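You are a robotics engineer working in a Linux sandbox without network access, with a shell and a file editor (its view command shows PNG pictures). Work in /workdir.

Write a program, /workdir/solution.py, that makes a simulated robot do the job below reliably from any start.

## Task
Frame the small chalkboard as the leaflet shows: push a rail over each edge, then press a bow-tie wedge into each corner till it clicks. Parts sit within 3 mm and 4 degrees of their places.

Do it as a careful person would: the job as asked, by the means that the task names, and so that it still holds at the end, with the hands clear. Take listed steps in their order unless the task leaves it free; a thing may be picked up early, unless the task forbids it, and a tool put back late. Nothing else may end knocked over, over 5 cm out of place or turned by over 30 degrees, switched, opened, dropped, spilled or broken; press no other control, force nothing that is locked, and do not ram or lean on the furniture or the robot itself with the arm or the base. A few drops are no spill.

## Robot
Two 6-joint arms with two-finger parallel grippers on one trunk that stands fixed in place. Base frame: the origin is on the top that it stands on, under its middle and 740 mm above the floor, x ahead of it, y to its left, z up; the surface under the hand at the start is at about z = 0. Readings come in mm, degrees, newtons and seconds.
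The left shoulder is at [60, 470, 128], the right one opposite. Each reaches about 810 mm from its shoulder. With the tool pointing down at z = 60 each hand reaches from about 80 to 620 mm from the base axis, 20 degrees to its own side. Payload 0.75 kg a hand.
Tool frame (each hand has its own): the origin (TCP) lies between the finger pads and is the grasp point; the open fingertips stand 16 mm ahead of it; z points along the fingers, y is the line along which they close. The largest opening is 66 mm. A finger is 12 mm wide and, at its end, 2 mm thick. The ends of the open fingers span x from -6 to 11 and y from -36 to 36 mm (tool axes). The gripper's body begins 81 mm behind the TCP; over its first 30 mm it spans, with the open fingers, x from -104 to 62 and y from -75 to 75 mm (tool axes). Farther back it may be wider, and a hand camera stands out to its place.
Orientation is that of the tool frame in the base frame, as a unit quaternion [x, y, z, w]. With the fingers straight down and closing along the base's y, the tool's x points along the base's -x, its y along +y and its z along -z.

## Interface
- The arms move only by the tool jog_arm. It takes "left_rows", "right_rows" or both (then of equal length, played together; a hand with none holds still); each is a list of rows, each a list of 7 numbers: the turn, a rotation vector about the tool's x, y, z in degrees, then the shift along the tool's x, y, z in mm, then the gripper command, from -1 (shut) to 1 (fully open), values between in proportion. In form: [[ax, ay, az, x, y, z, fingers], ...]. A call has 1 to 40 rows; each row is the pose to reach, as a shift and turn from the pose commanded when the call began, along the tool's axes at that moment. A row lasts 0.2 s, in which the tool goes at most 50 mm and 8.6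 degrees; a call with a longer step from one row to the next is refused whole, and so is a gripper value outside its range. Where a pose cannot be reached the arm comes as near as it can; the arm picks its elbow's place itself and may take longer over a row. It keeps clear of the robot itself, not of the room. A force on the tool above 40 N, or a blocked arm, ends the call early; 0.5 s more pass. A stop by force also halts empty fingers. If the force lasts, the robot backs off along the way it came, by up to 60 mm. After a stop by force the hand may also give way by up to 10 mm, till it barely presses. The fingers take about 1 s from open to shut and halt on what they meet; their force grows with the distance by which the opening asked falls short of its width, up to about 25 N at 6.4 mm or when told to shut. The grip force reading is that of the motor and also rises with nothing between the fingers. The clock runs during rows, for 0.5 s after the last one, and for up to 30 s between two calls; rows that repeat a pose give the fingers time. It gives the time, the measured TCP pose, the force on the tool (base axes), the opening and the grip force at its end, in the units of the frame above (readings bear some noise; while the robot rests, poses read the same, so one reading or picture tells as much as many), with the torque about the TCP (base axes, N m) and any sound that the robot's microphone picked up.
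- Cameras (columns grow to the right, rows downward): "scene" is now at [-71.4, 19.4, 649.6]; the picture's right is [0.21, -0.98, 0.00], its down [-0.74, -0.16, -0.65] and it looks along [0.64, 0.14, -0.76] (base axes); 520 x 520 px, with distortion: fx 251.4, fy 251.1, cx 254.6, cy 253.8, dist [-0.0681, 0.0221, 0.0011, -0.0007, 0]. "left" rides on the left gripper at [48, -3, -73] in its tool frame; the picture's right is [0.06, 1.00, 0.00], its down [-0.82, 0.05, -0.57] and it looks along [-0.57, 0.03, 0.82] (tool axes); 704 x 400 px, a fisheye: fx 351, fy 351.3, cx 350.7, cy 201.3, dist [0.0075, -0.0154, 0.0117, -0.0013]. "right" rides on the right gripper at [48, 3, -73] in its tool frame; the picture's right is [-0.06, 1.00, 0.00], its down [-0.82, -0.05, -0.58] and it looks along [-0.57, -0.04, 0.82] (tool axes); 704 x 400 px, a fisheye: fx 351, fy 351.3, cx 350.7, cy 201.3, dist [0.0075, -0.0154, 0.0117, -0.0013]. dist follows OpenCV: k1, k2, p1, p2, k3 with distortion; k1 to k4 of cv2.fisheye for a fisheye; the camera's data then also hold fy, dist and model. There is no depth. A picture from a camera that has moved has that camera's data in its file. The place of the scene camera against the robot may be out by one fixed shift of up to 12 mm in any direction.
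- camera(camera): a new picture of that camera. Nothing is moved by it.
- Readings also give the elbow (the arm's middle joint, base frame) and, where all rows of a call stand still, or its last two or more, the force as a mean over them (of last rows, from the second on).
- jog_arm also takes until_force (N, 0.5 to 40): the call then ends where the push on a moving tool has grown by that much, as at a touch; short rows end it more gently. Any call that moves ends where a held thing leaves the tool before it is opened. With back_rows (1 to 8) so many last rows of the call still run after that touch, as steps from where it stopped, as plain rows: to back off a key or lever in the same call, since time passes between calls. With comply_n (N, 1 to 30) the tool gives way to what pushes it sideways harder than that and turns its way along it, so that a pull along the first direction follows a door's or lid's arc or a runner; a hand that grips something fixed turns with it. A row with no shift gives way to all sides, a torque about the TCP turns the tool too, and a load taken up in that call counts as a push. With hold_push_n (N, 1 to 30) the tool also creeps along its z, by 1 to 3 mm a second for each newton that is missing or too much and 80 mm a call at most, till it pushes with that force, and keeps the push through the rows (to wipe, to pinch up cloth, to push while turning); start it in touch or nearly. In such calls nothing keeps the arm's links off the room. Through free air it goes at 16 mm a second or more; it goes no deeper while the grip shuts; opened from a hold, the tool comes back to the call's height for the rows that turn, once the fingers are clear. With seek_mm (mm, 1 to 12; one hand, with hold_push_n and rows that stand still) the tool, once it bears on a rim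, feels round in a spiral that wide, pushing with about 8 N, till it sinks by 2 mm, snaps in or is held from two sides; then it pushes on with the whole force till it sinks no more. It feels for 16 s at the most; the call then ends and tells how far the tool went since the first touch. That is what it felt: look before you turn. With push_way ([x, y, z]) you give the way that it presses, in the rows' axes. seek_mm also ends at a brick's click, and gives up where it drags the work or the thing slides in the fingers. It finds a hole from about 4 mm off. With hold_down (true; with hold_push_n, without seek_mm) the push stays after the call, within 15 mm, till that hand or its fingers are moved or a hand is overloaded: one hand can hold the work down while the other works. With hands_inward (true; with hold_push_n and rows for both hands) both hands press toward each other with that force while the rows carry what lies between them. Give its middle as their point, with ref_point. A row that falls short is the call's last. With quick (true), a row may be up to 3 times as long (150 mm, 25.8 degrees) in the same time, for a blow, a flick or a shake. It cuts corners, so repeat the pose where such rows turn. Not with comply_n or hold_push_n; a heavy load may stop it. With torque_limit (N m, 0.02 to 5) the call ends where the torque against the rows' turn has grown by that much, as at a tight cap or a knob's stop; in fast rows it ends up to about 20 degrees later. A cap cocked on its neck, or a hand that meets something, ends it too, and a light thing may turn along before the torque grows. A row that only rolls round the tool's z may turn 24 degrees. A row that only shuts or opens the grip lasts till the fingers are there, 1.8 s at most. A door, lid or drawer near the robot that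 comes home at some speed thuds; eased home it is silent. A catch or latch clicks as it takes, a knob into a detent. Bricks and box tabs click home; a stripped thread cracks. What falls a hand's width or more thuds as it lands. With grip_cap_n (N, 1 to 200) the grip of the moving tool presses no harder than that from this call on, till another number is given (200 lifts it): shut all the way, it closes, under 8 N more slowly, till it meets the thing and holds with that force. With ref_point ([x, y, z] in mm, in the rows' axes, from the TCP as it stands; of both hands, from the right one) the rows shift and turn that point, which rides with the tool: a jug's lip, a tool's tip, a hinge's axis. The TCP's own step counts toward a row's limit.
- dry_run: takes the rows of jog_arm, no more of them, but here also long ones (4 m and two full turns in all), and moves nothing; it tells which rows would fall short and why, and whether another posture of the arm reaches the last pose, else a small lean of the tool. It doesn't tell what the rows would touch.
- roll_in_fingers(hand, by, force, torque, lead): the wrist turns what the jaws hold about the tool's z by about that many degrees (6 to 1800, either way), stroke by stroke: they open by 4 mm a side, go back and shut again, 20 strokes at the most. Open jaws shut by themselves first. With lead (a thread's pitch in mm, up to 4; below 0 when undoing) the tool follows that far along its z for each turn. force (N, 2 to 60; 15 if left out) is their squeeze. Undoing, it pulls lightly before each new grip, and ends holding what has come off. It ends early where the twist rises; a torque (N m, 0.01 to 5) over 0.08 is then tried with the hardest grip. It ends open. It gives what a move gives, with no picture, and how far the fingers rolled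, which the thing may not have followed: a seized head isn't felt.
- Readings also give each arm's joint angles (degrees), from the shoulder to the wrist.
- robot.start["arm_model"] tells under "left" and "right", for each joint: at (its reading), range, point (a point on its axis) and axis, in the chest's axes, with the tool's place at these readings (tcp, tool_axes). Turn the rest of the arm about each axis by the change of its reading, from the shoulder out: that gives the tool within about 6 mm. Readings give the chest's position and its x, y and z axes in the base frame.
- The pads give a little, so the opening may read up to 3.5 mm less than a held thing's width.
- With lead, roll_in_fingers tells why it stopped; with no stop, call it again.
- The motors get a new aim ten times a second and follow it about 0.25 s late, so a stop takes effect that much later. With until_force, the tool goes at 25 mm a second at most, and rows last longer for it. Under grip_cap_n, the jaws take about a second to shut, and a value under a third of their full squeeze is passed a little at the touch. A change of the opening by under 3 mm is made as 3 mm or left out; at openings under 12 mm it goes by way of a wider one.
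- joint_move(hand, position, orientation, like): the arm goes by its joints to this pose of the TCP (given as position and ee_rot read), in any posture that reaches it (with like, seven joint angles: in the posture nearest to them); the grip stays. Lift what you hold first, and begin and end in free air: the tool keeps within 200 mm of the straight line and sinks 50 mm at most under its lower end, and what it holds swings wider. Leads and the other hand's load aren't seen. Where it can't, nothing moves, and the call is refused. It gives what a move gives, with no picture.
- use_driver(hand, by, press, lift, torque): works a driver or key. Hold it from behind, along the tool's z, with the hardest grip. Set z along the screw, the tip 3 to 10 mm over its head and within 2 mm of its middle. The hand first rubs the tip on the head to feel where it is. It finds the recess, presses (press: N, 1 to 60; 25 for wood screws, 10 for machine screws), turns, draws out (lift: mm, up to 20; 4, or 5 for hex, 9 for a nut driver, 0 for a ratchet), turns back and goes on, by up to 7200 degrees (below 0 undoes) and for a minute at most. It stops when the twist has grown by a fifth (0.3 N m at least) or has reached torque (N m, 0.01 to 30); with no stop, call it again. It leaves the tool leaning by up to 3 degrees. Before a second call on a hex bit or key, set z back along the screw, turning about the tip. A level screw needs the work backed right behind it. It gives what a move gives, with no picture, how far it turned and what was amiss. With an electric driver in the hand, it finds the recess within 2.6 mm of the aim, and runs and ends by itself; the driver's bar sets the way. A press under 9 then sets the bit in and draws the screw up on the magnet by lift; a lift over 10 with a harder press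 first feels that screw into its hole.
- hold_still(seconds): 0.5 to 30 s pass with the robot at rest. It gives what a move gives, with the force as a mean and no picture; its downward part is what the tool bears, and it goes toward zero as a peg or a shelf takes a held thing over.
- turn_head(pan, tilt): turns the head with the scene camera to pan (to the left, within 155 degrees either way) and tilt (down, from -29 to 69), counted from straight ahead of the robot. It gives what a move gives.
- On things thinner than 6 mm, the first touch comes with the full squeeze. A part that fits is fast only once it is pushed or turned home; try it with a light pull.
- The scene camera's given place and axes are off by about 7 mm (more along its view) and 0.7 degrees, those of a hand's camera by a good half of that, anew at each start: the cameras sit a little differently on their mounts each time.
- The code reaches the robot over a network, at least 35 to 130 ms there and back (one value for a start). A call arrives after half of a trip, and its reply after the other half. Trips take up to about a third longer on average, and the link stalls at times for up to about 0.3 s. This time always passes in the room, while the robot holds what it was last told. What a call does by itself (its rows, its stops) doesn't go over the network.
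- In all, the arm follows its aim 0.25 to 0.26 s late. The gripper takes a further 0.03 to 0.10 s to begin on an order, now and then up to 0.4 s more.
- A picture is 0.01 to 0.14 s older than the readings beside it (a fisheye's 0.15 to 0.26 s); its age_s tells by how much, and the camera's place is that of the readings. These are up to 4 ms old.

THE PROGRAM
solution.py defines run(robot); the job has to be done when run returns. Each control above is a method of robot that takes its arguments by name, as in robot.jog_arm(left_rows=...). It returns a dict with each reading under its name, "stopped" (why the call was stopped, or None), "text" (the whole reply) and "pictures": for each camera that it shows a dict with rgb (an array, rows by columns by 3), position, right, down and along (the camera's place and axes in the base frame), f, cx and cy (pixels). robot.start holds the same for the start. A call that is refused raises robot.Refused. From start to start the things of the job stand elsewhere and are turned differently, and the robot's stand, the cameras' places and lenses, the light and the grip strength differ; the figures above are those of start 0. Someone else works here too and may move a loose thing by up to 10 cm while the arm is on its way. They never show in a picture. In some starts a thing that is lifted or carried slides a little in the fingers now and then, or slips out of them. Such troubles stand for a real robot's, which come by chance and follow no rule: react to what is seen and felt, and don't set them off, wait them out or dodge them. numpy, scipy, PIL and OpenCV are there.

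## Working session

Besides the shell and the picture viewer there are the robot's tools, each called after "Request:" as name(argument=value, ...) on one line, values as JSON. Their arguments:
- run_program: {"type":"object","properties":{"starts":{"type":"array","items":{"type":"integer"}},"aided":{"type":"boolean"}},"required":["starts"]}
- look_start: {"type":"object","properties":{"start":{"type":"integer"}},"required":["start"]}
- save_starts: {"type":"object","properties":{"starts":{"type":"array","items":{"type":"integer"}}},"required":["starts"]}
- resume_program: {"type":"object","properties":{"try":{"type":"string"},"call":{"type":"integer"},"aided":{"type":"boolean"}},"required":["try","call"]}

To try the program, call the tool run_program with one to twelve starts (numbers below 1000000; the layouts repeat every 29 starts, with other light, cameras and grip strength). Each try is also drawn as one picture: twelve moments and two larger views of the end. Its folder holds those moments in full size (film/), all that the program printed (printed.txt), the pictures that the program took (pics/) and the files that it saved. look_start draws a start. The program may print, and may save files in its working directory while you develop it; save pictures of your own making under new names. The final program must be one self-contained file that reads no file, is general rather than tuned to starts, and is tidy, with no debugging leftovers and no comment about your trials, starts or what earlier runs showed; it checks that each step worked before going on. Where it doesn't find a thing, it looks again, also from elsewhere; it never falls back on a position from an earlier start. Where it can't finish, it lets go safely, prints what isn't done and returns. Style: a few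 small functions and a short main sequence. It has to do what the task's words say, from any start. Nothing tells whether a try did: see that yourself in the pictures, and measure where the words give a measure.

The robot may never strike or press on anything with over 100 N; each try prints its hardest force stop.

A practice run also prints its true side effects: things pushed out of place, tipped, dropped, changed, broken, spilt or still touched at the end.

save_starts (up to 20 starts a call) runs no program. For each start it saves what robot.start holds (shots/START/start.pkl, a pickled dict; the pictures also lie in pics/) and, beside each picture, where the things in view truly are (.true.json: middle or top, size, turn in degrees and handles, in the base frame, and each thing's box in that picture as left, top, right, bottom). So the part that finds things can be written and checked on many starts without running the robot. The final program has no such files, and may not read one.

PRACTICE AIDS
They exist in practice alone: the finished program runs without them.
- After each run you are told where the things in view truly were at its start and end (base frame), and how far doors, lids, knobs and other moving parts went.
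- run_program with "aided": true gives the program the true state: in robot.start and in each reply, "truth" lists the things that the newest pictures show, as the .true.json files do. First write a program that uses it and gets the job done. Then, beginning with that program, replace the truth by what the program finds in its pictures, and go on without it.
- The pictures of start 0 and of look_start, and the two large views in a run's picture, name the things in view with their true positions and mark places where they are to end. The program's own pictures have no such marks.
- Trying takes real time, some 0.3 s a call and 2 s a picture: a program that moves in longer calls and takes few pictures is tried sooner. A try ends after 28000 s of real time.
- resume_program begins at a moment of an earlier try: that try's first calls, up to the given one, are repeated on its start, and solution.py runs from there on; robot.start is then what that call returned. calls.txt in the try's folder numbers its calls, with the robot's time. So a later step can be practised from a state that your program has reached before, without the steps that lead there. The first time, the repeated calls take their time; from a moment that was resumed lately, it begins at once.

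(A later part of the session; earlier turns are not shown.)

```bash
cd /workdir; cat src/d_world.py; cat src/b_shapes.py
```

```text
# ---------------------------------------------------------------- what is known

class World:
    """One joint estimate of the robot's errors and of the parts' poses, and what else stands about."""

    def __init__(self, robot):
        self.robot, self.x, self.cov = robot, np.zeros(0), np.zeros((0, 0))
        self.board, self.parts, self.rails, self.wedges = None, [], {}, {}
        self.room, self.stray, self.phantoms, self.clicks, self.aims = None, None, [], 0, dict.fromkeys(EDGES, 0)
        self.left, self.right, self.head = Arm(self, 'left'), Arm(self, 'right'), Head(self)

    def add(self, sigmas):
        self.x = np.append(self.x, np.zeros(len(sigmas)))
        self.cov = block_diag(self.cov, np.diag(np.square(sigmas)))
        return slice(len(self.x) - len(sigmas), len(self.x))

    def frame(self):
        return [self.board, *self.rails.values()]

    def loose(self, shape=None):
        placed = self.frame() + list(self.wedges.values())
        return [part for part in self.parts if part not in placed and shape in (None, part.shape)]

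    def others(self, part):
        return [other for other in self.parts if other is not part]

    def allow_shift(self, sigma):
        for part in self.frame():
            part.put(part.pose, sigma)

    def home(self, edge, out=0.0):
        """The pose of the rail of an edge, or that many mm short of it."""
        return shifted(shifted(self.board.pose, 0, 0, edge), 0, -92 - out)

    def centre_board(self):
        """Once its edges are hidden in the rails, the board is where they are."""
        offs = [relative(shifted(rail.pose, 0, 92, -edge), self.board.pose) for edge, rail in self.rails.items()]
        if (np.ptp(offs, axis=0) < [7, 7, 3]).all():
            self.board.put(shifted(self.board.pose, *np.median(offs, 0)), 0.5)

    def meeting(self, corner):
        """The two rails of a corner, which is named after the edge that it follows."""
        return self.rails[corner], self.rails[(corner + 90) % 360]

    def pockets(self, corner):
        """The wedge's pose in a corner by each of its two rails."""
        return [shifted(rail.pose, 90 * end, 2, 45 * end) for rail, end in zip(self.meeting(corner), (1, -1))]

    def socket(self, corner):
        one, other = self.pockets(corner)
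        return shifted(one, *relative(other, one) / 2)


class Part:
    """A thing that lies flat at height z, with its pose (x, y, yaw) kept in the world's estimate."""

    def __init__(self, world, shape, pose):
        self.world, self.shape, self.slot = world, shape, world.add(np.zeros(3))
        self.z, self.missed, self.tried = 0.0, False, []
        self.put(pose, 6)

    @property
    def pose(self):
        return self.world.x[self.slot].copy()

    def put(self, pose, sigma):
        """The part may have moved: it is now about at pose."""
        world = self.world
        world.x[self.slot] = pose
        world.cov[self.slot, self.slot] += np.diag([1, 1, 9 if self.shape is WEDGE else 0.5]) * sigma**2
        if self not in world.parts:
            world.parts.append(self)

    def points(self, pose=None):
        pose = self.pose if pose is None else pose
        return self.shape.points @ rz(pose[2]).T + on_mat(pose, self.z)

    def distance(self, points):
        return self.shape.distance((points - on_mat(self.pose, self.z)) @ rz(self.pose[2]))


def misfit(part, goal):
    """About how far the ends of a rail, or the board's corners, are from where they belong."""
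    return norm(relative(part.pose, goal) * [1, 1, 1.6])


class Room:
    """The free space round all that is neither mat nor part, from one picture of the head camera."""
    CELL, LEVEL = 5.0, 10.0

    def __init__(self, picture, parts):
        self.grid = grid_around((340, 130), 700, self.CELL)
        levels = np.arange(0, 300, self.LEVEL)
        standing = np.ones(self.grid.shape[:2], bool)
        for part in parts:
            standing &= ~covered(self.grid, part.shape, part.pose, 12)
        height = np.zeros(standing.shape)
        for z in levels:
            standing &= picture.from_above('mat', self.grid, z) < 0.2
            height += self.LEVEL * standing
        # Low things may be open at their edge, so they count as high as what is right behind it.
        low = (height > 25) & (height <= 200)
        height = np.where(low, maximum_filter(height * low, 13), height * (height > 200))
        # The tall things are leaflets, which lean back from their foot.
        behind_foot = np.zeros(height.shape)
        for k in range(1, height.shape[1]):
            behind_foot[:, k] = (behind_foot[:, k - 1] + self.CELL) * (height[:, k] > 0)
        beyond_mat = (height[:, abs(self.grid[0, :, 0] - 420) < 220] > 200).mean(1) > 0.9
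        height = np.where(height > 200, np.minimum(height, 2 * behind_foot), height)
        # What stands on the next table keeps back from its edge.
        height[beyond_mat] = np.minimum(height, 0.8 * self.CELL * distance_transform_edt(height))[beyond_mat]
        self.free = self.CELL * np.array([distance_transform_edt(height <= z) - distance_transform_edt(height > z)
                                          for z in levels - self.LEVEL * (levels > 0)], np.float32)

    def clearance(self, points):
        """Level distance from each point to the nearest obstacle of its height."""
        cells = (points - on_mat(self.grid[0, 0])) / [self.CELL, self.CELL, self.LEVEL]
        return map_coordinates(self.free, np.moveaxis(cells, -1, 0)[[2, 1, 0]], order=1, mode='nearest')


class Eye:
    """A camera whose errors are part of the world's estimate."""
    load = None

    def in_hand(self):
        return [self.load.seen()] if self.load else []

    def measure(self, picture, reach, part=None, offset=(0, 0)):
        """Fits the frame, and a part if one is given, to a picture; tells whether they are really there.

        The offset tells about how far from their places they seem to lie."""
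        world, n = self.world, len(self.world.x)
        parts = list(dict.fromkeys([part or world.board] + world.frame()))
        everything = list(dict.fromkeys(parts + world.parts))
        in_hand = self.in_hand()

        def placed(x):
            p, R = self.camera(x)
            p, R = p + x[n:n + 3], turn(x[n + 3:]) @ R
            return [(part.shape, R.T @ rz(x[part.slot][2]), R.T @ (on_mat(x[part.slot], part.z) - p))
                    for part in everything] + in_hand

        jitter = np.diag(np.square([0.3] * 3 + [0.1] * 3))
        x, cov, share, shares = fit(picture, placed, np.append(world.x, np.zeros(6)), block_diag(world.cov, jitter),
                                    reach, len(parts), -np.pad(offset, (n, 4)))
        if not part:
            good = share > 0.5
        elif part.shape is RAIL:
            good = shares[0] > 0.3 and ends_seen(picture, *placed(x))
        else:
            # In a socket, a wedge's side may be lost in its shadow.
            good = min(shares) > 0.33 or part.z > 0 and shares[1] > 0.8
        if good:
            world.x, world.cov = x[:n].copy(), cov[:n, :n]
            picture.p, picture.R = self.camera()
        return good

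    def measure_socket(self, picture, corner):
        """Measures the frame, and then each half of one socket by its rim alone."""
        rails = self.world.meeting(corner)

        def placed(x):
            p, R = self.camera()
            return [(pocket, R.T @ rz(rail.pose[2]), R.T @ (on_mat(rail.pose[:2] + shift) - p))
                    for pocket, rail, shift in zip(POCKETS, rails, x.reshape(2, 2))] + self.in_hand()

        for sigma, reach in (1.2, 10), (5, 36):
            self.world.allow_shift(sigma)
            self.measure(picture, reach)
            x, _, share, _ = fit(picture, placed, np.zeros(4), np.eye(4), 6, 2)
            if share > 0.65:
                for rail, shift in zip(rails, x.reshape(2, 2)):
                    rail.put(rail.pose + [*shift, 0], 0.3)
                return True
        return False


class Head(Eye):
    def __init__(self, world):
        self.world, self.slot = world, world.add([9.0] * 3 + [0.7] * 3)
        self.pan = world.robot.start['head pan, tilt'][0]

    def picture(self, pan=0, tilt=55):
        self.world.robot.turn_head(pan=self.pan + pan, tilt=tilt)
        picture = Picture(self.world.robot.camera(camera='scene')['pictures']['scene'])
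        self.stated = picture.p, picture.R
        picture.p, picture.R = self.camera()
        return picture

    def camera(self, x=None):
        errors = (self.world.x if x is None else x)[self.slot]
        return self.stated[0] + errors[:3], self.stated[1] @ turn(errors[3:])


# ---------------------------------------------------------------- shapes

class Shape:
    """Points along the edges of a thing made of convex pieces (which may join at x = 0)."""

    def __init__(self, material, pieces, spacing, footprint=None, rims=()):
        self.material, self.footprint, self.pieces = material, footprint, np.array(pieces)
        self.middle = UP * self.pieces[..., 2].max() / 2
        self.hull = np.unique(ConvexHull(np.vstack(pieces)).equations.round(4), axis=0)
        edges = []
        for corners in map(np.array, pieces):
            hull = ConvexHull(corners)
            faces = hull.equations[:, :3]
            for i, k in itertools.product(range(len(faces)), range(3)):
                j = hull.neighbors[i, k]
                a, b = corners[np.delete(hull.simplices[i], k)]
                if j > i and faces[i] @ faces[j] < 0.9999 and (a[0] or b[0]):
                    edges.append((a, b, faces[i], faces[j], False))
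        for rim in map(np.array, rims):
            for a, b in zip(rim, rim[1:]):
                inward = rim.mean(0) - (a + b) / 2
                edges.append((a, b, UP, inward / norm(inward) - UP, True))
        rows = []
        for a, b, *rest in edges:
            n = max(1, int(norm(b - a) / (1 if rest[-1] else spacing)))
            rows += [(a + (b - a) * (k + 0.5) / n, (b - a) / norm(b - a), *rest) for k in range(n)]
        self.points, self.along, self.face, self.next_face, self.is_rim = map(np.array, zip(*rows))

    def only(self, kept):
        """The same shape with just some of its points."""
        shape = copy.copy(self)
        for name in 'points', 'along', 'face', 'next_face', 'is_rim':
            setattr(shape, name, getattr(self, name)[kept])
        return shape

    def outline(self, eye):
        """Which of the points lie on a contour as seen from eye."""
        sight = eye - self.points
        return self.is_rim | ((sight * self.face).sum(1) * (sight * self.next_face).sum(1) < 0)

    def distance(self, points):
        """About how far points in the shape's frame are outside it."""
        return (points @ self.hull[:, :3].T + self.hull[:, 3]).max(-1)

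    def hides(self, points, eye):
        """Which of the points are behind the shape or right beside it, as seen from eye."""
        rate = (eye - points) @ self.hull[:, :3].T + 1e-9
        crossing = (1.5 - points @ self.hull[:, :3].T - self.hull[:, 3]) / rate
        return np.where(rate < 0, crossing, 0).max(1).clip(0) < np.where(rate > 0, crossing, 1).min(1)


def pocket_rim(end):
    """Rim of the half socket in the mitre at one end (1 or -1) of a rail."""
    corners = [(5.25, 0), (9.2, 14.2), (-9.2, 14.2), (-5.25, 0)]
    return [[end * x, y, 22] for x, y, _ in (shifted(np.array([90, 2, 135]), *c) for c in corners)]


def wedge_half(end):
    """Corners of one half of a wedge, which is chamfered above and below."""
    return [[end * x, sign * (4.97 + x * 0.29 - inset), z] for z, inset in ((0, 1.4), (1.4, 0), (12.7, 0), (14, 1.3))
            for x in (0, 14.05 - inset) for sign in (-1, 1)]


def finger_tip(sign, width):
    """Corners of the last 30 mm of a finger, in the tool frame."""
    return [[x, sign * (width / 2 + y), z]
            for xs, ys, z in [((9.1, -0.8), (-0.56, 1.06), 16), ((14.4, -14.1), (3.56, 16.5), -14)]
            for x in xs for y in ys]


RAIL_PROFILE = [(-18, 0), (18, 0), (18, 19.8), (15.8, 22), (-15.8, 22), (-18, 19.8)]
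BOARD = Shape('slate', [list(itertools.product((-80, 80), (-80, 80), (6, 10)))], 5,
              [(-80, -80), (80, -80), (80, 80), (-80, 80)])
RAIL = Shape('brown', [[(end * (92 - y), y, z) for end in (-1, 1) for y, z in RAIL_PROFILE]], 4,
             [(-110, -18), (110, -18), (74, 18), (-74, 18)], [pocket_rim(1), pocket_rim(-1)])
POCKETS = [RAIL.only(RAIL.is_rim & (end * RAIL.points[:, 0] > 0)) for end in (1, -1)]
ENDS = RAIL.only(abs(RAIL.along[:, 0]) < 0.9)
WEDGE = Shape('walnut', [wedge_half(1), wedge_half(-1)], 1.5,
              [(-14, -9), (0, -5), (14, -9), (14, 9), (0, 5), (-14, 9)])
FINGERS = Shape('dark', [finger_tip(sign, 66) for sign in (-1, 1)], 2)
TIP = np.array([4.0, 0.0, 17.9])
HAND_POINTS = np.array([(x, sign * y, z) for sign in (-1, 1) for x, y, z in [
    (4, 27, 10), (-14, 37, -14), (14, 37, -14), (-28, 43, -60), (28, 43, -60), (-25, 75, -81), (25, 75, -81),
    (62, 10, -73), (-65, 35, -100), (-104, 35, -105), (-104, 35, -145), (-104, 11, -145), (45, 45, -200),
    (-45, 45, -200)]])
```

```bash
cd /workdir; cat src/h_fallen.py src/i_job.py src/j_main.py
```

```text
# ---------------------------------------------------------------- parts that have fallen

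def cover(shape, R, t, grid, views):
    """How much of its own colour, less all else, a shape with its middle at t covers in some views of the mat."""
    corners, cell, total = (shape.pieces - shape.middle) @ R.T + t, grid[0, 1, 0] - grid[0, 0, 0], 0
    for eye, colour in views:
        shadows = (eye + (corners - eye) * eye[2] / (eye[2] - corners[..., 2:]))[..., :2]
        mask = np.zeros(colour.shape, np.uint8)
        for shadow in np.int32((shadows - grid[0, 0]) * 16 / cell):
            cv2.fillConvexPoly(mask, cv2.convexHull(shadow), 1, shift=4)
        total += cv2.mean(colour, mask)[0] * cv2.countNonZero(mask) * cell**2
    return total / len(views)


def first_guesses(shape, pictures, centre):
    """Axes and middles of a shape lying on each of its faces where its colour shows near centre."""
    if shape is RAIL:
        _, pose = max((next(search(picture, RAIL, centre, 140)) for picture in pictures), key=lambda match: match[0])
        return [(rz(pose[2] + yaw) @ rx(roll), on_mat(pose, 14)) for yaw in (0, 180) for roll in (0, 90, -90)]
    grid, blobs = grid_around(centre, 110, 2), {}
    for z in 8, 16, 24, 32:
        colour = np.mean([np.nan_to_num(picture.from_above(shape.material, grid, z)) for picture in pictures], 0)
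        # A wedge is a small spot, unlike the dark edge of a table.
        blobs[z] = cv2.blur(colour, (7, 7)) - 2 * cv2.blur(colour, (35, 35)) - norm(grid - centre[:2]) / 1000
    z = max(blobs, key=lambda z: blobs[z].max())
    t = on_mat(grid.reshape(-1, 2)[blobs[z].argmax()], z)
    return [(rz(yaw) @ rest, t) for rest in (np.eye(3), rx(90), ry(90)) for yaw in range(0, 180, 30)]


def match_freely(shape, pictures, centre):
    """The axes and middle of a shape that may lie any way up near centre, or None."""
    size, rng = norm(shape.pieces).max(), np.random.default_rng(0)
    guesses = [(0, R, t) for R, t in first_guesses(shape, pictures, centre)]
    grid = grid_around(guesses[0][2], size + 45, 0.4 + size / 200)
    views = [(picture.p, np.nan_to_num(picture.from_above(shape.material, grid, 0) - 0.5)) for picture in pictures]
    for keep, steps, spread in (6, 120, 1), (3, 300, 0.5), (1, 600, 0.2):
        for k, (best, R, t) in enumerate(guesses):
            for _ in range(steps):
                step = spread * rng.standard_cauchy(6).clip(-6, 6) * (rng.random(6) < 0.4)
                guess = R @ turn(step[:3] * [6, 100 / size, 100 / size]), t + R @ (1.5 * step[3:])
                score = cover(shape, *guess, grid, views)
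                if score > best and guess[1][2] < 45:
                    best, (R, t) = score, guess
            guesses[k] = best, R, t
        guesses = sorted(guesses, key=lambda guess: -guess[0])[:keep]
    score, R, t = guesses[0]
    return (R, t) if score > 0.2 * cv2.contourArea(np.float32(shape.footprint)) else None


def pockets_seen(picture, R, t):
    """Whether the top of a rail with these axes and this middle has the pockets."""
    def placed(x):
        M = R @ turn(x[3:])
        return [(RAIL, picture.R.T @ M, picture.R.T @ (t + x[:3] - M @ RAIL.middle - picture.p))]

    return min(fit(picture, placed, np.zeros(6), np.diag([4, 4, 4, 15, 2, 2])**2, 16)[3]) > 0.38


def right_way_up(shape, pictures, R, t):
    """A part has the same outline when it is turned over; the marks on its top tell which way it lies."""
    def votes(M):
        marked = pockets_seen if shape is RAIL else stud_seen
        return sum(2 * marked(picture, M, t) - 1 for picture in pictures
                   if M[:, 2] @ (picture.p - t) > 0.3 * norm(picture.p - t))

    return max(R, R @ ry(180), key=lambda M: (votes(M), M[2, 2]))


def locate(arm, part, place):
    """Looks from three sides for a part that has fallen near a place; gives its axes and origin, or None."""
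    world, target, pictures = arm.world, on_mat(place, 15), []
    arm.open_to(66)
    for lean, side in itertools.product((8, 28), (0, 100, -100, 50, -50, 150, -150)):
        picture = view(arm, target, facing(arm, target) + side, lean, 210 if part.shape is WEDGE else 280)
        if picture:
            arm.measure(picture, 16)
            for other in world.parts:
                if other.shape is part.shape:
                    picture.hide((other.points() - picture.p) @ picture.R, 2)
            pictures.append(picture)
        if len(pictures) == 3:
            break
    found = len(pictures) > 1 and match_freely(part.shape, pictures, target)
    if found:
        R = right_way_up(part.shape, pictures, *found)
        return R, found[1] - R @ part.shape.middle


def grips(shape, R, origin):
    """Tool poses and widths for taking a part by its middle, however it lies."""
    widths = {1: 36, 2: 22} if shape is RAIL else {0: 28, 1: 13}
    for (axis, width), sign, lean in itertools.product(widths.items(), (1, -1), (0, 16, -16, 32, -32)):
        across = sign * R[:, axis]
        if abs(across[2]) < 0.65:
            M = rz(bearing(across) - 90) @ rx(np.degrees(np.arcsin(across[2]))) @ tool_axes(0, lean)
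            yield origin + R @ shape.middle - M @ (TIP - 2.5 * UP), M, width


def puts(arm, part, t, M, spots):
    """The best few (cost, tool pose) for laying a part down that is held at (t, M) in its own frame."""
    tilts = [about(angle) for about in (rx, ry) for angle in range(-180, 180, 5)]
    tilt = max(tilts, key=lambda tilt: ((tilt @ M)[2, 2] < -0.82, tilt[2, 2]))
    hold = tilt @ t - (part.shape.points @ tilt.T)[:, 2].min() * UP, tilt @ M
    left_over, options = np.degrees(np.arccos(tilt[2, 2])), []
    for spot in spots:
        put = tool_pose(spot, hold, 0)
        radial = abs(np.sin(np.radians(bearing(put[1][:, 1]) - facing(arm, spot))))
        options.append((arm.effort(*put) + 0.5 * left_over + 5 * radial * (left_over > 45), put))
    return sorted(options, key=lambda option: option[0])[:3]


def lay_flat(arm, part, axes, origin):
    """Takes a part that lies askew to a free spot, and rights it as far as the wrist can."""
    spots = list(itertools.islice((spot for spot in free_spots(arm.world, part)
                                   if arm.effort(on_mat(spot, 20), tool_axes(facing(arm, spot), 10)) < 20), 48))
    options = [(cost + strain(arm, p, R, width + 9, arm.world.parts) + 3 * (width < 20), p, R, width, put)
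               for p, R, width in grips(part.shape, axes, origin)
               for cost, put in puts(arm, part, axes.T @ (p - origin), axes.T @ R, spots)]
    for cost, p, R, width, put in sorted(options, key=lambda option: option[0]):
        if cost < TOO_AWKWARD and arm.can_reach(p, R) and arm.can_reach(*put):
            arm.travel(*hover(p, R))
            arm.open_to(width + 11)
            grasp(arm, p, R, width)
            take(arm, part, axes, origin)
            arm.travel(*hover(*put))
            return set_down(arm, *put)
    raise Trouble('a fallen part is out of reach')


def recover(world):
    """Finds the part that is astray and lays it flat on the mat, unless it sits in a socket."""
    part = world.stray
    world.wedges = {corner: wedge for corner, wedge in world.wedges.items() if wedge is not part}
    for _ in range(6):
        world.parts, part.z = world.others(part), 0.0
        world.allow_shift(2)
        arms = [world.left, world.right][::1 if part.pose[1] > -30 else -1]
        for arm, place in itertools.product(arms, (part.pose, world.board.pose)):
            found = locate(use(arm), part, place)
            if found:
                break
        else:
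            world.stray = None
            world.phantoms.append(part)
            return
        axes, origin = found
        pose = np.append((origin + axes @ part.shape.middle)[:2], bearing(axes[:, 0]))
        sockets = [c for c in world.rails if len(world.rails) == 4 and norm((pose - world.socket(c))[:2]) < 3.5]
        # A part with nothing to lean on cannot lie at a slant.
        alone = all(other.distance(part.points(pose)).min() > 5 for other in world.parts)
        flat = axes[2, 2] > 0.8 if alone else axes[2, 2] > 0.975 and origin[2] < (RAIL_TOP - 2 if sockets else 3.5)
        if flat and (sockets or not part.missed):
            part.put(pose, 3)
            part.z, world.stray = SOCKET_FLOOR * bool(sockets), None
            world.wedges.update({corner: part for corner in sockets})
            return
        lay_flat(arm, part, axes, origin)
        part.missed = False
    raise Trouble('a fallen part could not be laid flat')


# ---------------------------------------------------------------- the job

EDGES = (270, 0, 90, 180)
HEAD_VIEWS = [(0, 55), (25, 55), (-25, 55), (0, 42)]
STANDOFF = 14
OVER_BOARD = 7.5
RAIL_TOP, SOCKET_FLOOR, WEDGE_TOP, CHAMFER = 22, 13, 27, 1.4
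ASIDES = (0, 0, 0.8, -0.8, 1.6, -1.6)


def steer(world, rail, along, goal):
    """Grips a rail above the board's level, that far from its middle, and slides it to the pose goal()."""
    arm = use(world.left)
    hold = best_hold(arm, RAIL, rail.pose, [along, 0, OVER_BOARD])
    rail.put(rail.pose, 1.5)
    go_over(arm, rail, hold)
    grasp(arm, *tool_pose(rail.pose, hold, 0), WIDTH[RAIL])
    load, beyond = Load(arm, rail, rz(rail.pose[2]), on_mat(rail.pose)), [-2, 1, 4]
    for _ in range(6):
        world.allow_shift(0.4)
        rail.put(load.pose(), 0.7)
        seen = arm.measure(arm.picture(), 6, rail)
        load = Load(arm, rail, rz(rail.pose[2]), on_mat(rail.pose))
        if not seen or misfit(rail, goal()) < 0.7:
            break
        if misfit(rail, goal()) < 4.5:
            arm.nudge(load.t, wrap(goal() - rail.pose))
        elif beyond:
            arm.move(tool_pose(shifted(goal(), 0, beyond.pop(0)), load.hold(), -0.5), step=2, until_force=20)
            # Gripping anew takes the arm's weight off the rail.
            arm.ease()
            arm.open_to(OPENING[RAIL])
            clasp(arm, WIDTH[RAIL])
    rail.put(load.pose(), 0.7)
    world.allow_shift(0.5)
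    arm.ease()
    arm.open_to(OPENING[RAIL])
    lift(arm)
    look(arm, rail)


def lay_rail(world, edge):
    """Lays a rail before an edge of the board, unless one is there already."""
    survey(world)
    if edge in world.rails:
        return world.rails[edge]
    place = world.home(edge, STANDOFF)
    in_the_way = [part for part in world.loose() if covered(part.points(), RAIL, place, 18).any()]
    rail = min(world.loose(RAIL), key=lambda part: (part not in in_the_way, part.pose[1]))
    for part in in_the_way:
        if part is not rail:
            fetch(world, part, [], 0, [])
    arm, _ = fetch(world, rail, [place], 0, [world.left, world.right])
    world.allow_shift(1)
    arm.measure(carry(arm, place, 0), 10)
    set_down(arm, *tool_pose(world.home(edge, STANDOFF), arm.load.hold(), 0))
    look(arm, rail)
    return rail


def fit_rail(world, edge):
    if edge not in world.rails:
        world.rails[edge] = lay_rail(world, edge)
    steer(world, world.rails[edge], 0, lambda: world.home(edge))
    if misfit(world.rails[edge], world.home(edge)) > 3:
        raise Trouble('a rail did not go over its edge')


def trued(world, corner):
    """The poses in which the two rails of a corner would meet. A rail that has a wedge can only pivot."""
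    nominal = shifted(world.home(corner), 90, 2)
    offs = np.array([relative(pocket, nominal)[:2] for pocket in world.pockets(corner)])
    wedged = [(corner + side) % 360 in world.wedges for side in (-90, 90)]
    target = [offs[k, k] if wedged[k] else min(offs[:, k], key=abs) for k in (0, 1)]
    (_, y), (x, _) = target - offs
    one, other = world.meeting(corner)
    moved = rz(nominal[2]) @ [*target, 0]
    return (shifted(one.pose, 0, y / 2, np.degrees(y / 180)) if wedged[0] else world.home(corner) + moved,
            shifted(other.pose, 0, -x / 2, np.degrees(x / 180)) if wedged[1] else world.home(corner + 90) + moved)


def mismatch(world, corner):
    """How badly the two halves of a socket fit each other; a wedge goes in easily up to 1."""
    gap, step, _ = relative(*world.pockets(corner))
    return max(abs(gap) / 1.8, abs(step) / 0.95)


def close_corner(world, corner):
    """Looks at a socket from close by, and moves its rails till the halves meet."""
    arm, rails = use(world.left), world.meeting(corner)
    for _ in range(4):
        socket = world.socket(corner)
        arm.travel(*hover(*tool_pose(socket, best_hold(arm, WEDGE, socket, RAIL_TOP * UP), 0)))
        arm.open_to(OPENING[WEDGE])
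        seen = arm.measure_socket(arm.picture(), corner)
        world.centre_board()
        if seen and mismatch(world, corner) < 1:
            return
        if seen:
            k = np.argmax([misfit(rail, goal) for rail, goal in zip(rails, trued(world, corner))])
            steer(world, rails[k], -58 if k else 58, lambda: trued(world, corner)[k])
        else:
            for rail in rails:
                go_over(arm, rail, best_hold(arm, RAIL, rail.pose, OVER_BOARD * UP))


def sink(arm, point, target, stirs):
    """Lowers a point of the hand gently through a target till it bears; tells how far below that it got."""
    def below():
        return target[2] - arm.place(point)[2]

    arm.line_up(point, target, 0.35 if stirs else 1.5)
    for _ in arm.bow(0.2, 34):
        if stirs and below() < -6.5:
            arm.line_up(point, target, 0.45)
        if stirs and arm.force[2] > 5 and -2.5 < below() < 2:
            arm.stir()
            stirs -= 1
        if below() > 4 or arm.force[2] > (10 if stirs and below() < 2 else 6):
            break
    arm.poise()
    return below()


def sight_socket(arm, corner, goal):
    """Looks at a socket past the wedge in the hand; gives the wedge's pose in it."""
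    if not arm.measure_socket(carry(arm, goal, RAIL_TOP), corner) or mismatch(arm.world, corner) > 2:
        raise Trouble('the rails do not meet in a corner')
    socket = arm.world.socket(corner)
    return shifted(socket, 0, 0, 180 * (abs(wrap(goal[2] - socket[2])) > 90))


def lower(arm, pose, rim, stirs):
    """Lowers the wedge in the hand at a pose; gives the height at which its underside comes to rest."""
    arm.reach(*tool_pose(pose, arm.load.hold(), rim + 10), within=3)
    return rim - CHAMFER - sink(arm, arm.load.t, on_mat(pose, rim - CHAMFER), stirs)


def insert(arm, corner, goal):
    """Sets the wedge in the hand into a socket. Each time it sits anew in the fingers, it first feels for the rim."""
    load, aims, seat = arm.load, arm.world.aims, np.inf
    for _ in range(8):
        goal = sight_socket(arm, corner, goal)
        if norm(load.t - seat) > 1.3:
            seat, rim = load.t, lower(arm, shifted(goal, 5, 0), RAIL_TOP, 0)
        else:
            aim = shifted(goal, 0, ASIDES[aims[corner] % len(ASIDES)])
            aims[corner] += 1
            # The camera looks at a slant, so a socket that lies lower than it seems is also farther off.
            sight = arm.place(load.t) - arm.camera()[0]
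            aim[:2] += (RAIL_TOP - rim) * sight[:2] / norm(sight)
            if lower(arm, aim, rim, 4) < rim - CHAMFER - 0.9:
                return release(arm, SOCKET_FLOOR)
        load.rocking = 4
        lift(arm)
    raise Trouble('a wedge does not go into its socket')


def press(world, corner):
    """Presses a wedge down with a fingertip on each half, harder and harder; tells whether it has clicked."""
    arm, wedge = use(world.left), world.wedges[corner]
    hold = best_hold(arm, WEDGE, wedge.pose, wedge.z * UP)
    go_over(arm, wedge, hold)
    socket, R = world.socket(corner), tool_pose(wedge.pose, hold, 0)[1]
    # Under load the fingertips creep away from the shoulder.
    top = on_mat(socket, WEDGE_TOP) - 0.7 * rz(facing(arm, socket))[:, 0]
    lowest = TIP - [np.clip(30 * R[2, 0], -5, 5), 0, 0]
    arm.open_to(13)
    arm.reach(top + 9 * UP - R @ lowest, R, within=3)
    arm.line_up(lowest, top, 0.8)
    for _ in arm.bow(0.3, 40):
        proud = arm.place(lowest)[2] - WEDGE_TOP
        if 8 < arm.force[2] < 20 and proud > 0.7:
            arm.stir()
        jammed, slid_off = arm.force[2] > 20 and proud > 3, proud < -5
        if world.clicks >= len(world.wedges) or jammed or slid_off:
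            break
    arm.ease()
    lift(arm)
    world.allow_shift(1)
    wedge.put(wedge.pose, 1)
    return world.clicks >= len(world.wedges)


def fit_wedge(world, corner):
    for edge in EDGES:
        wedged = edge in world.wedges or (edge - 90) % 360 in world.wedges
        if edge not in world.rails or not wedged and misfit(world.rails[edge], world.home(edge)) > 7:
            fit_rail(world, edge)
    if corner not in world.wedges:
        close_corner(world, corner)
        survey(world)
        socket = world.socket(corner)
        wedge = min(world.loose(WEDGE), key=lambda part: norm(part.pose[:2] - [330, 330]))
        arm, goal = fetch(world, wedge, [socket, socket + [0, 0, 180]], RAIL_TOP - 6, [world.left])
        insert(arm, corner, goal)
        world.wedges[corner] = wedge
    if not (press(world, corner) or press(world, corner)):
        world.stray = world.wedges[corner]
        raise Trouble('a wedge did not click')


def let_go(arm):
    """Puts back what the hand still holds and takes the hand away."""
    if arm.load:
        with contextlib.suppress(Trouble):
            if arm.holding:
                lift(arm)
                p, R = arm.load.taken_at
                p = p + (arm.load.origin - R @ arm.load.t - p) * UP
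                arm.travel(*hover(p, R))
                set_down(arm, p, R)
    if arm.load:
        arm.load.part.put(arm.load.pose(), 5)
        arm.load = None
    if arm.width < 40:
        arm.open_to(arm.width + 5)
    arm.park()


def attempt(world, step, *arguments):
    """Does a step; after trouble it lets go, finds what went astray and begins the step again."""
    for tries_left in range(11, -1, -1):
        try:
            if world.stray:
                recover(world)
            return step(world, *arguments)
        except (Trouble, world.robot.Refused):
            let_go(world.right)
            let_go(world.left)
            if not tries_left:
                raise


def run(robot):
    world = World(robot)
    steps = [('find the board', find_board)]
    steps += [(f'push on rail {k + 1}', fit_rail, edge) for k, edge in enumerate(EDGES)]
    steps += [(f'press in wedge {k + 1}', fit_wedge, corner) for k, corner in enumerate(EDGES)]
    try:
        while steps:
            attempt(world, *steps[0][1:])
            steps.pop(0)
        world.left.park()
        print('The chalkboard is framed.')
    except (Trouble, robot.Refused) as trouble:
        print(f'Gave up: {trouble}. Not done: ' + ', '.join(step[0] for step in steps))
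```

```bash
cd /workdir; cat src/e_arm.py; ls dev/*.py | tr '\n' ' '
```

```text
# ---------------------------------------------------------------- arms

def short_steps(poses):
    """The poses after the first, with more put in where a step is too long for one row."""
    for (p0, R0), (p1, R1) in zip(poses, poses[1:]):
        spin = rotvec(R1 @ R0.T)
        n = int(max(norm(p1 - p0) / 48, norm(spin) / 8.3)) + 1
        yield from ((p0 + (p1 - p0) * k, turn(spin * k) @ R0) for k in np.arange(1, n + 1) / n)


class Arm(Eye):
    """An arm with its camera. Poses are true ones: the readings plus the calibrated errors."""

    def __init__(self, world, name):
        self.world, self.robot, self.name = world, world.robot, name
        self.side = 1 if name == 'left' else -1
        self.base = on_mat(SHOULDER * [1, self.side, 1])
        # Errors of the six joints, of the shoulder's place, and of the camera's place and axes.
        self.slot = world.add([2.5] * 6 + [3.0] * 2 + [3.0, 3.0, 7.0] + [0.5] * 3)
        self.grip, self.holding, self.calibrated = 1.0, False, False
        self.read(self.robot.start)
        self.command = self.reading
        picture = Picture(self.robot.start['pictures'][name])
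        p, R = self.reading
        self.mount = np.array([47.6, -2.9 * self.side, -73.1]), R.T @ picture.R

    def read(self, reply):
        self.reply = reply
        self.reading = (np.array(reply[self.name + '_position'], float),
                        Rotation.from_quat(reply[self.name + '_ee_rot']).as_matrix())
        self.q = inverse(self.side, *self.reading)
        self.width = reply[self.name + '_gripper_width']
        self.force = np.array(reply[self.name + '_ft_force'], float)
        self.world.clicks += 'snap' in reply.get('text', '')

    def pose_at(self, q, x=None):
        errors = (self.world.x if x is None else x)[self.slot]
        p, R = forward(self.side, q + errors[:6])
        return p + on_mat(errors[6:]), R

    def pose(self, x=None):
        return self.pose_at(self.q, x)

    def joints(self, p, R):
        """The joint readings at which the tool is truly at this pose."""
        errors = self.world.x[self.slot]
        return inverse(self.side, p - on_mat(errors[6:]), R) - errors[:6]

    def camera_in_hand(self, x=None):
        errors = (self.world.x if x is None else x)[self.slot]
        t, M = self.mount
        return t + M @ errors[8:11], M @ turn(errors[11:])

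    def camera(self, x=None):
        (p, R), (t, M) = self.pose(x), self.camera_in_hand(x)
        return p + R @ t, R @ M

    def picture(self, data=None):
        """A picture from the hand with the fingers masked."""
        picture = Picture(data or self.robot.camera(camera=self.name)['pictures'][self.name])
        picture.p, picture.R = self.camera()
        t, M = self.camera_in_hand()
        for sign in (-1, 1):
            h = self.width / 2
            root = [(x, sign * (h + y), z) for x, y, z in
                    [(18, 27, -30), (22, 60, -42), (10, 150, -50), (-40, 150, -50), (-30, 7, -50), (-20, 9, -70)]]
            picture.hide((np.array(finger_tip(sign, self.width) + root) - t) @ M, 4)
        return picture

    def find_fingers(self, pictures):
        """Calibrates the camera's place on the hand by the open fingertips."""
        world = self.world
        picture = Picture({**pictures[0], 'rgb': np.max([data['rgb'] for data in pictures], 0)})

        def placed(x):
            t, M = self.camera_in_hand(x)
            return [(FINGERS, M.T, M.T @ (x[-3:] - t))]

        x, cov, share, _ = fit(picture, placed, np.append(world.x, np.zeros(3)),
                               block_diag(world.cov, 0.1 * np.eye(3)), 36)
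        if share > 0.4:
            world.x, world.cov = x[:-3], cov[:-3, :-3]
        return share > 0.4

    @staticmethod
    def friction(q):
        """How far each joint rests from its command after rising and after falling angles."""
        lever = (ry(q[1]) @ UPPER_ARM)[0] / FOREARM
        return np.array([[-0.1, -0.7 + 0.7 * lever, -0.48, -0.15, -0.22, -0.18],
                         [0.1, 0.9 + 1.3 * lever, 0.44, 0.15, 0.3, 0.22]])

    def rows(self, poses):
        """Rows for a series of poses. Past half a turn, the rotation vector keeps its direction."""
        (p0, R0), spin, rows = self.command, np.zeros(3), []
        for p, R in poses:
            short = rotvec(R0.T @ R)
            spin = min(short, short * (1 - 360 / (norm(short) + 1e-9)), key=lambda vector: norm(vector - spin))
            rows.append([*spin.tolist(), *(R0.T @ (p - p0)).tolist(), self.grip])
        return rows

    @property
    def aim(self):
        return inverse(self.side, *self.command)

    def send(self, aims, **options):
        """Commands joint angles as they are; tells whether the arm went through all of them."""
        poses = list(short_steps([self.command] + [forward(self.side, aim) for aim in aims]))
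        for k in range(0, len(poses), 40):
            self.read(self.robot.jog_arm(**{self.name + '_rows': self.rows(poses[k:k + 40])}, **options))
            if self.reply['stopped'] or 'out of reach' in self.reply['text']:
                self.command = self.reading
                if 'left the tool' in self.reply['text']:
                    self.holding = False
                    raise Trouble('a part slipped out of the fingers')
                return False
            self.command = poses[k:k + 40][-1]
        return True

    def path(self, goals, step):
        """Joint readings along straight lines through the goals (p, R)."""
        p0, q0, path = self.pose()[0], self.q, []
        for p, R in goals:
            q1 = self.joints(p, R)
            n = int(max(norm(p - p0) / step, abs(q1 - q0).max() * 5 / step)) + 1
            path += [self.joints(p0 + (p - p0) * k, self.pose_at(q0 + (q1 - q0) * k)[1])
                     for k in np.arange(1, n + 1) / n]
            p0, q0 = p, q1
        return path

    def at_ease(self, q):
        """The command under which the joints stay at q with nothing pulling on them."""
        return q - self.friction(q).mean(0)

    def move(self, *goals, step=25.0, until_force=None):
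        """Goes through the goals with each joint's friction allowed for.

        A move in free air ends at ease, and its miss corrects what is taken to be the robot's command."""
        start = last = self.q
        lag, aims = self.q - self.aim, []
        for q in self.path(goals, step):
            needed = np.where(q > last, *self.friction(q))
            moves = abs(q - last) > 0.05 + 0.1 * abs(needed - lag)
            lag, last = np.where(moves, needed, lag), np.where(moves, q, last)
            aims.append(last - lag)
        if until_force:
            self.send(aims + aims[-1:], until_force=until_force)
        elif self.send(aims + 3 * aims[-1:] + [self.at_ease(last)]):
            self.command = forward(self.side, self.aim + 0.4 * np.clip(self.q - last, -1, 1) * (last != start))

    def reach(self, p, R, within):
        """Goes to a pose in free air, and corrects what it misses by unless it has come down on something."""
        for _ in range(4):
            self.move((p, R), step=10)
            miss = self.pose()[0] - p
            if norm(miss * [1, 1, 0.4]) < within:
                return
            if self.reply['stopped'] or miss[2] > 5 and self.force[2] > 12:
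                break
        raise Trouble(f'the {self.name} hand does not get where it is to go')

    def place(self, point, turns=0):
        """Where a point of the hand is, or would be after some turns of the joints."""
        p, R = self.pose_at(self.q + turns)
        return p + R @ point

    def line_up(self, point, target, within):
        """Turns the wrist till bowing the shoulder would take a point of the hand through a target.

        The joints stick in short moves, so each correction takes a run-up and ends at ease."""
        joints = np.eye(6)[[1, 3, 4]]
        for _ in range(10):
            rates = np.array([self.place(point, 0.1 * joint) - self.place(point) for joint in joints]) / 0.1
            turns = np.linalg.solve(rates.T, target - self.place(point))
            off = (abs(turns) * norm(rates) > within) * [0, 1, 1]
            if not off.any():
                return
            aim = self.aim + 0.7 * (turns * off) @ joints
            self.send([aim + k * off @ joints for k in (-1.3, -1.3, -1.3, -0.5, 0.25, 0.25, 0.25, 0.25, 0, 0)])

    def nudge(self, point, shift):
        """Moves a point of the hand by (x, y, yaw) with the wrist alone, which is finer than the whole arm."""
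        def pose(turns=0):
            return np.append(self.place(point, turns)[:2], bearing(self.pose_at(self.q + turns)[1][:, 1]))

        wrist, goal = np.eye(6)[3:], pose() + shift
        rates = np.array([wrap(pose(0.1 * joint) - pose()) for joint in wrist]) / 0.1
        for _ in range(3):
            lead = (self.aim - self.q)[3:]
            turns = np.clip(lead + 0.7 * np.linalg.solve(rates.T, wrap(goal - pose())), -1.5, 1.5) - lead
            self.send(3 * [self.aim + turns @ wrist])

    def poise(self):
        """Sets the shoulder's command so that the hand is just about to sink."""
        self.send([self.aim + np.eye(6)[1] * (self.q - self.aim - self.friction(self.q)[0])])

    def bow(self, step, count):
        """Lowers the hand by the shoulder alone, on a line that friction cannot bend. Yields after each step."""
        self.poise()
        for _ in range(count):
            yield
            if not self.send(3 * [self.aim + step * np.eye(6)[1]]):
                break
        yield

    def stir(self):
        """Circles the wrist a little, so that what bears on a slope slides down it."""
        self.send([self.aim + min(k, 2, 16 - k) / 4 * np.array([0, 0, 0, 0.9 * np.cos(a), np.sin(a), 0])
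                   for k, a in enumerate(np.arange(17) * np.pi / 4)])

    def ease(self):
        self.send(2 * [self.at_ease(self.q)])

    def open_to(self, width):
        self.grip = float(width / 33 - 1)
        self.send(4 * [self.aim])
        self.holding = self.width > width + 5

    def effort(self, p, R):
        """How awkward a pose is: inf out of reach, high near obstacles and near the arm's limits."""
        q = self.joints(p, R)
        if not (q[1] < 67 and 35 < q[2] < 173 and 12 < q[4] < 122 and abs(q[3]) < 85 and abs(q[5]) < 170):
            return np.inf
        points = np.vstack([HAND_POINTS, self.load.points()]) if self.load else HAND_POINTS
        points = p + points @ R.T
        beside_base = norm((points - self.base)[:, :2]) - 80
        crowding = np.maximum(0, 18 - np.minimum(self.world.room.clearance(points), beside_base))
        too_low = np.maximum(0, 38 - np.delete(points[:, 2], np.flatnonzero(HAND_POINTS[:, 2] > -50)))
        return (crowding**2).sum() / 18 + too_low.sum() + 0.3 * max(0, 55 - q[2])

    def can_reach(self, p, R):
        """Asks the robot whether the arm would stay clear of itself at a pose, with a little to spare."""
        spare = 8 * rz(bearing(self.base - p))[:, 0]
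        rows = self.rows([forward(self.side, q) for q in self.path([(p + spare, R)], 400)])
        return f'row {len(rows)}' not in self.robot.dry_run(**{self.name + '_rows': rows})['text']

    def route(self, p, R):
        """Goals that lead to a pose, by way of open space where the hand or its load needs room to turn."""
        p0, R0 = self.pose()
        unavoidable = min(max(self.effort(p0, R0), self.effort(p, R)), 20)

        def goals(stops):
            return list(zip([*stops, p], (R0, R0, R, R)))

        def rated(stops):
            efforts = np.minimum([self.effort(*self.pose_at(q)) for q in self.path(goals(stops), 45)], 999)
            return efforts.sum() + 0.3 * len(efforts), efforts.max() < unavoidable + 3, stops

        open_space, rng = np.array([230.0, 200.0 * self.side, max(p0[2], p[2])]), np.random.default_rng(0)
        best = min((rated(np.array([p0, p0 + k * (open_space - p0), p + j * (open_space - p)]))
                    for k in (0, 0.3, 0.7) for j in (0, 0.3, 0.7)), key=lambda option: option[0])
        for _ in range(300):
            if best[1]:
                break
            stops = best[2] + rng.normal(size=3) * [45, 45, 25] * (rng.random((3, 1)) < 0.6)
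            stops[:, 2] = stops[:, 2].clip(min(p0[2], p[2]))
            best = min(best, rated(stops), key=lambda option: option[0])
        return goals(best[2])

    def travel(self, p, R):
        self.move(*self.route(p, R))
        if norm(self.pose()[0] - p) > 20:
            raise Trouble(f'the {self.name} arm did not get where it was to go')

    def park(self):
        p, R = self.pose()
        goal = np.array([250.0, 480.0, 290.0] if self.side > 0 else [240.0, -380.0, 260.0])
        if self.q[2] < 30:
            # On a straight path, an elbow that is nearly stretched may bend the wrong way.
            posture = np.insert(inverse(self.side, goal, DOWN), 2, 0).tolist()
            self.read(self.robot.joint_move(hand=self.name, position=goal.tolist(), orientation=[0, 1, 0, 0],
                                            like=posture))
            self.command = self.reading if self.reply['stopped'] else (goal, DOWN)
        elif norm(p - goal) > 30:
            drawn_back = p - 0.1 * on_mat(p - self.base)
            self.move((on_mat(p, max(p[2], 55)), R), (on_mat(drawn_back, max(p[2], 170)), R), (goal, DOWN))


dev/base.py dev/ctl0.py dev/e1.py dev/e10.py dev/e11.py dev/e12.py dev/e13.py dev/e14.py dev/e15.py dev/e2.py dev/e3.py dev/e4.py dev/e5.py dev/e6.py dev/e7.py dev/e8.py dev/e9.py dev/fault1.py dev/final_077.py dev/final_086.py dev/fit0.py dev/go.py dev/go1.py dev/go2.py dev/go3.py dev/hooks.py dev/k1.py dev/kin0.py dev/kin1.py dev/lay.py dev/lay2.py dev/lay3.py dev/lib.py dev/lint.py dev/low.py dev/mid.py dev/mkwedgeset.py dev/mont.py dev/pv.py dev/q.py dev/reachmap.py dev/shares.py dev/snap.py dev/sub.py dev/sum.py dev/t1.py dev/t10.py dev/t100.py dev/t101.py dev/t102.py dev/t103.py dev/t104.py dev/t11.py dev/t110.py dev/t111.py dev/t112.py dev/t113.py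 dev/t114.py dev/t115.py dev/t116.py dev/t117.py dev/t118.py dev/t119.py dev/t12.py dev/t120.py dev/t121.py dev/t122.py dev/t123.py dev/t124.py dev/t125.py dev/t126.py dev/t127.py dev/t128.py dev/t129.py dev/t13.py dev/t130.py dev/t131.py dev/t132.py dev/t133.py dev/t134.py dev/t135.py dev/t136.py dev/t137.py dev/t14.py dev/t15.py dev/t16.py dev/t17.py dev/t18.py dev/t19.py dev/t2.py dev/t20.py dev/t21.py dev/t22.py dev/t23.py dev/t24.py dev/t25.py dev/t26.py dev/t27.py dev/t28.py dev/t29.py dev/t3.py dev/t30.py dev/t31.py dev/t32.py dev/t33.py dev/t34.py dev/t35.py dev/t36.py dev/t37.py dev/t38.py dev/t39.py dev/t4.py dev/t40.py dev/t5.py dev/t50.py dev/t51.py dev/t52.py dev/t53.py dev/t54.py dev/t55.py dev/t6.py dev/t60.py dev/t61.py dev/t62.py dev/t63.py dev/t64.py dev/t65.py dev/t66.py dev/t67.py dev/t7.py dev/t70.py dev/t71.py dev/t72.py dev/t73.py dev/t74.py dev/t75.py dev/t76.py dev/t77.py dev/t78.py dev/t79.py dev/t8.py dev/t80.py dev/t81.py dev/t82.py dev/t83.py dev/t84.py dev/t85.py dev/t86.py dev/t87.py dev/t88.py dev/t89.py dev/t9.py dev/t90.py dev/t91.py dev/t92.py dev/t93.py dev/t94.py dev/t95.py dev/t96.py dev/t97.py dev/t98.py dev/t99.py dev/v.py dev/vis0.py 
```

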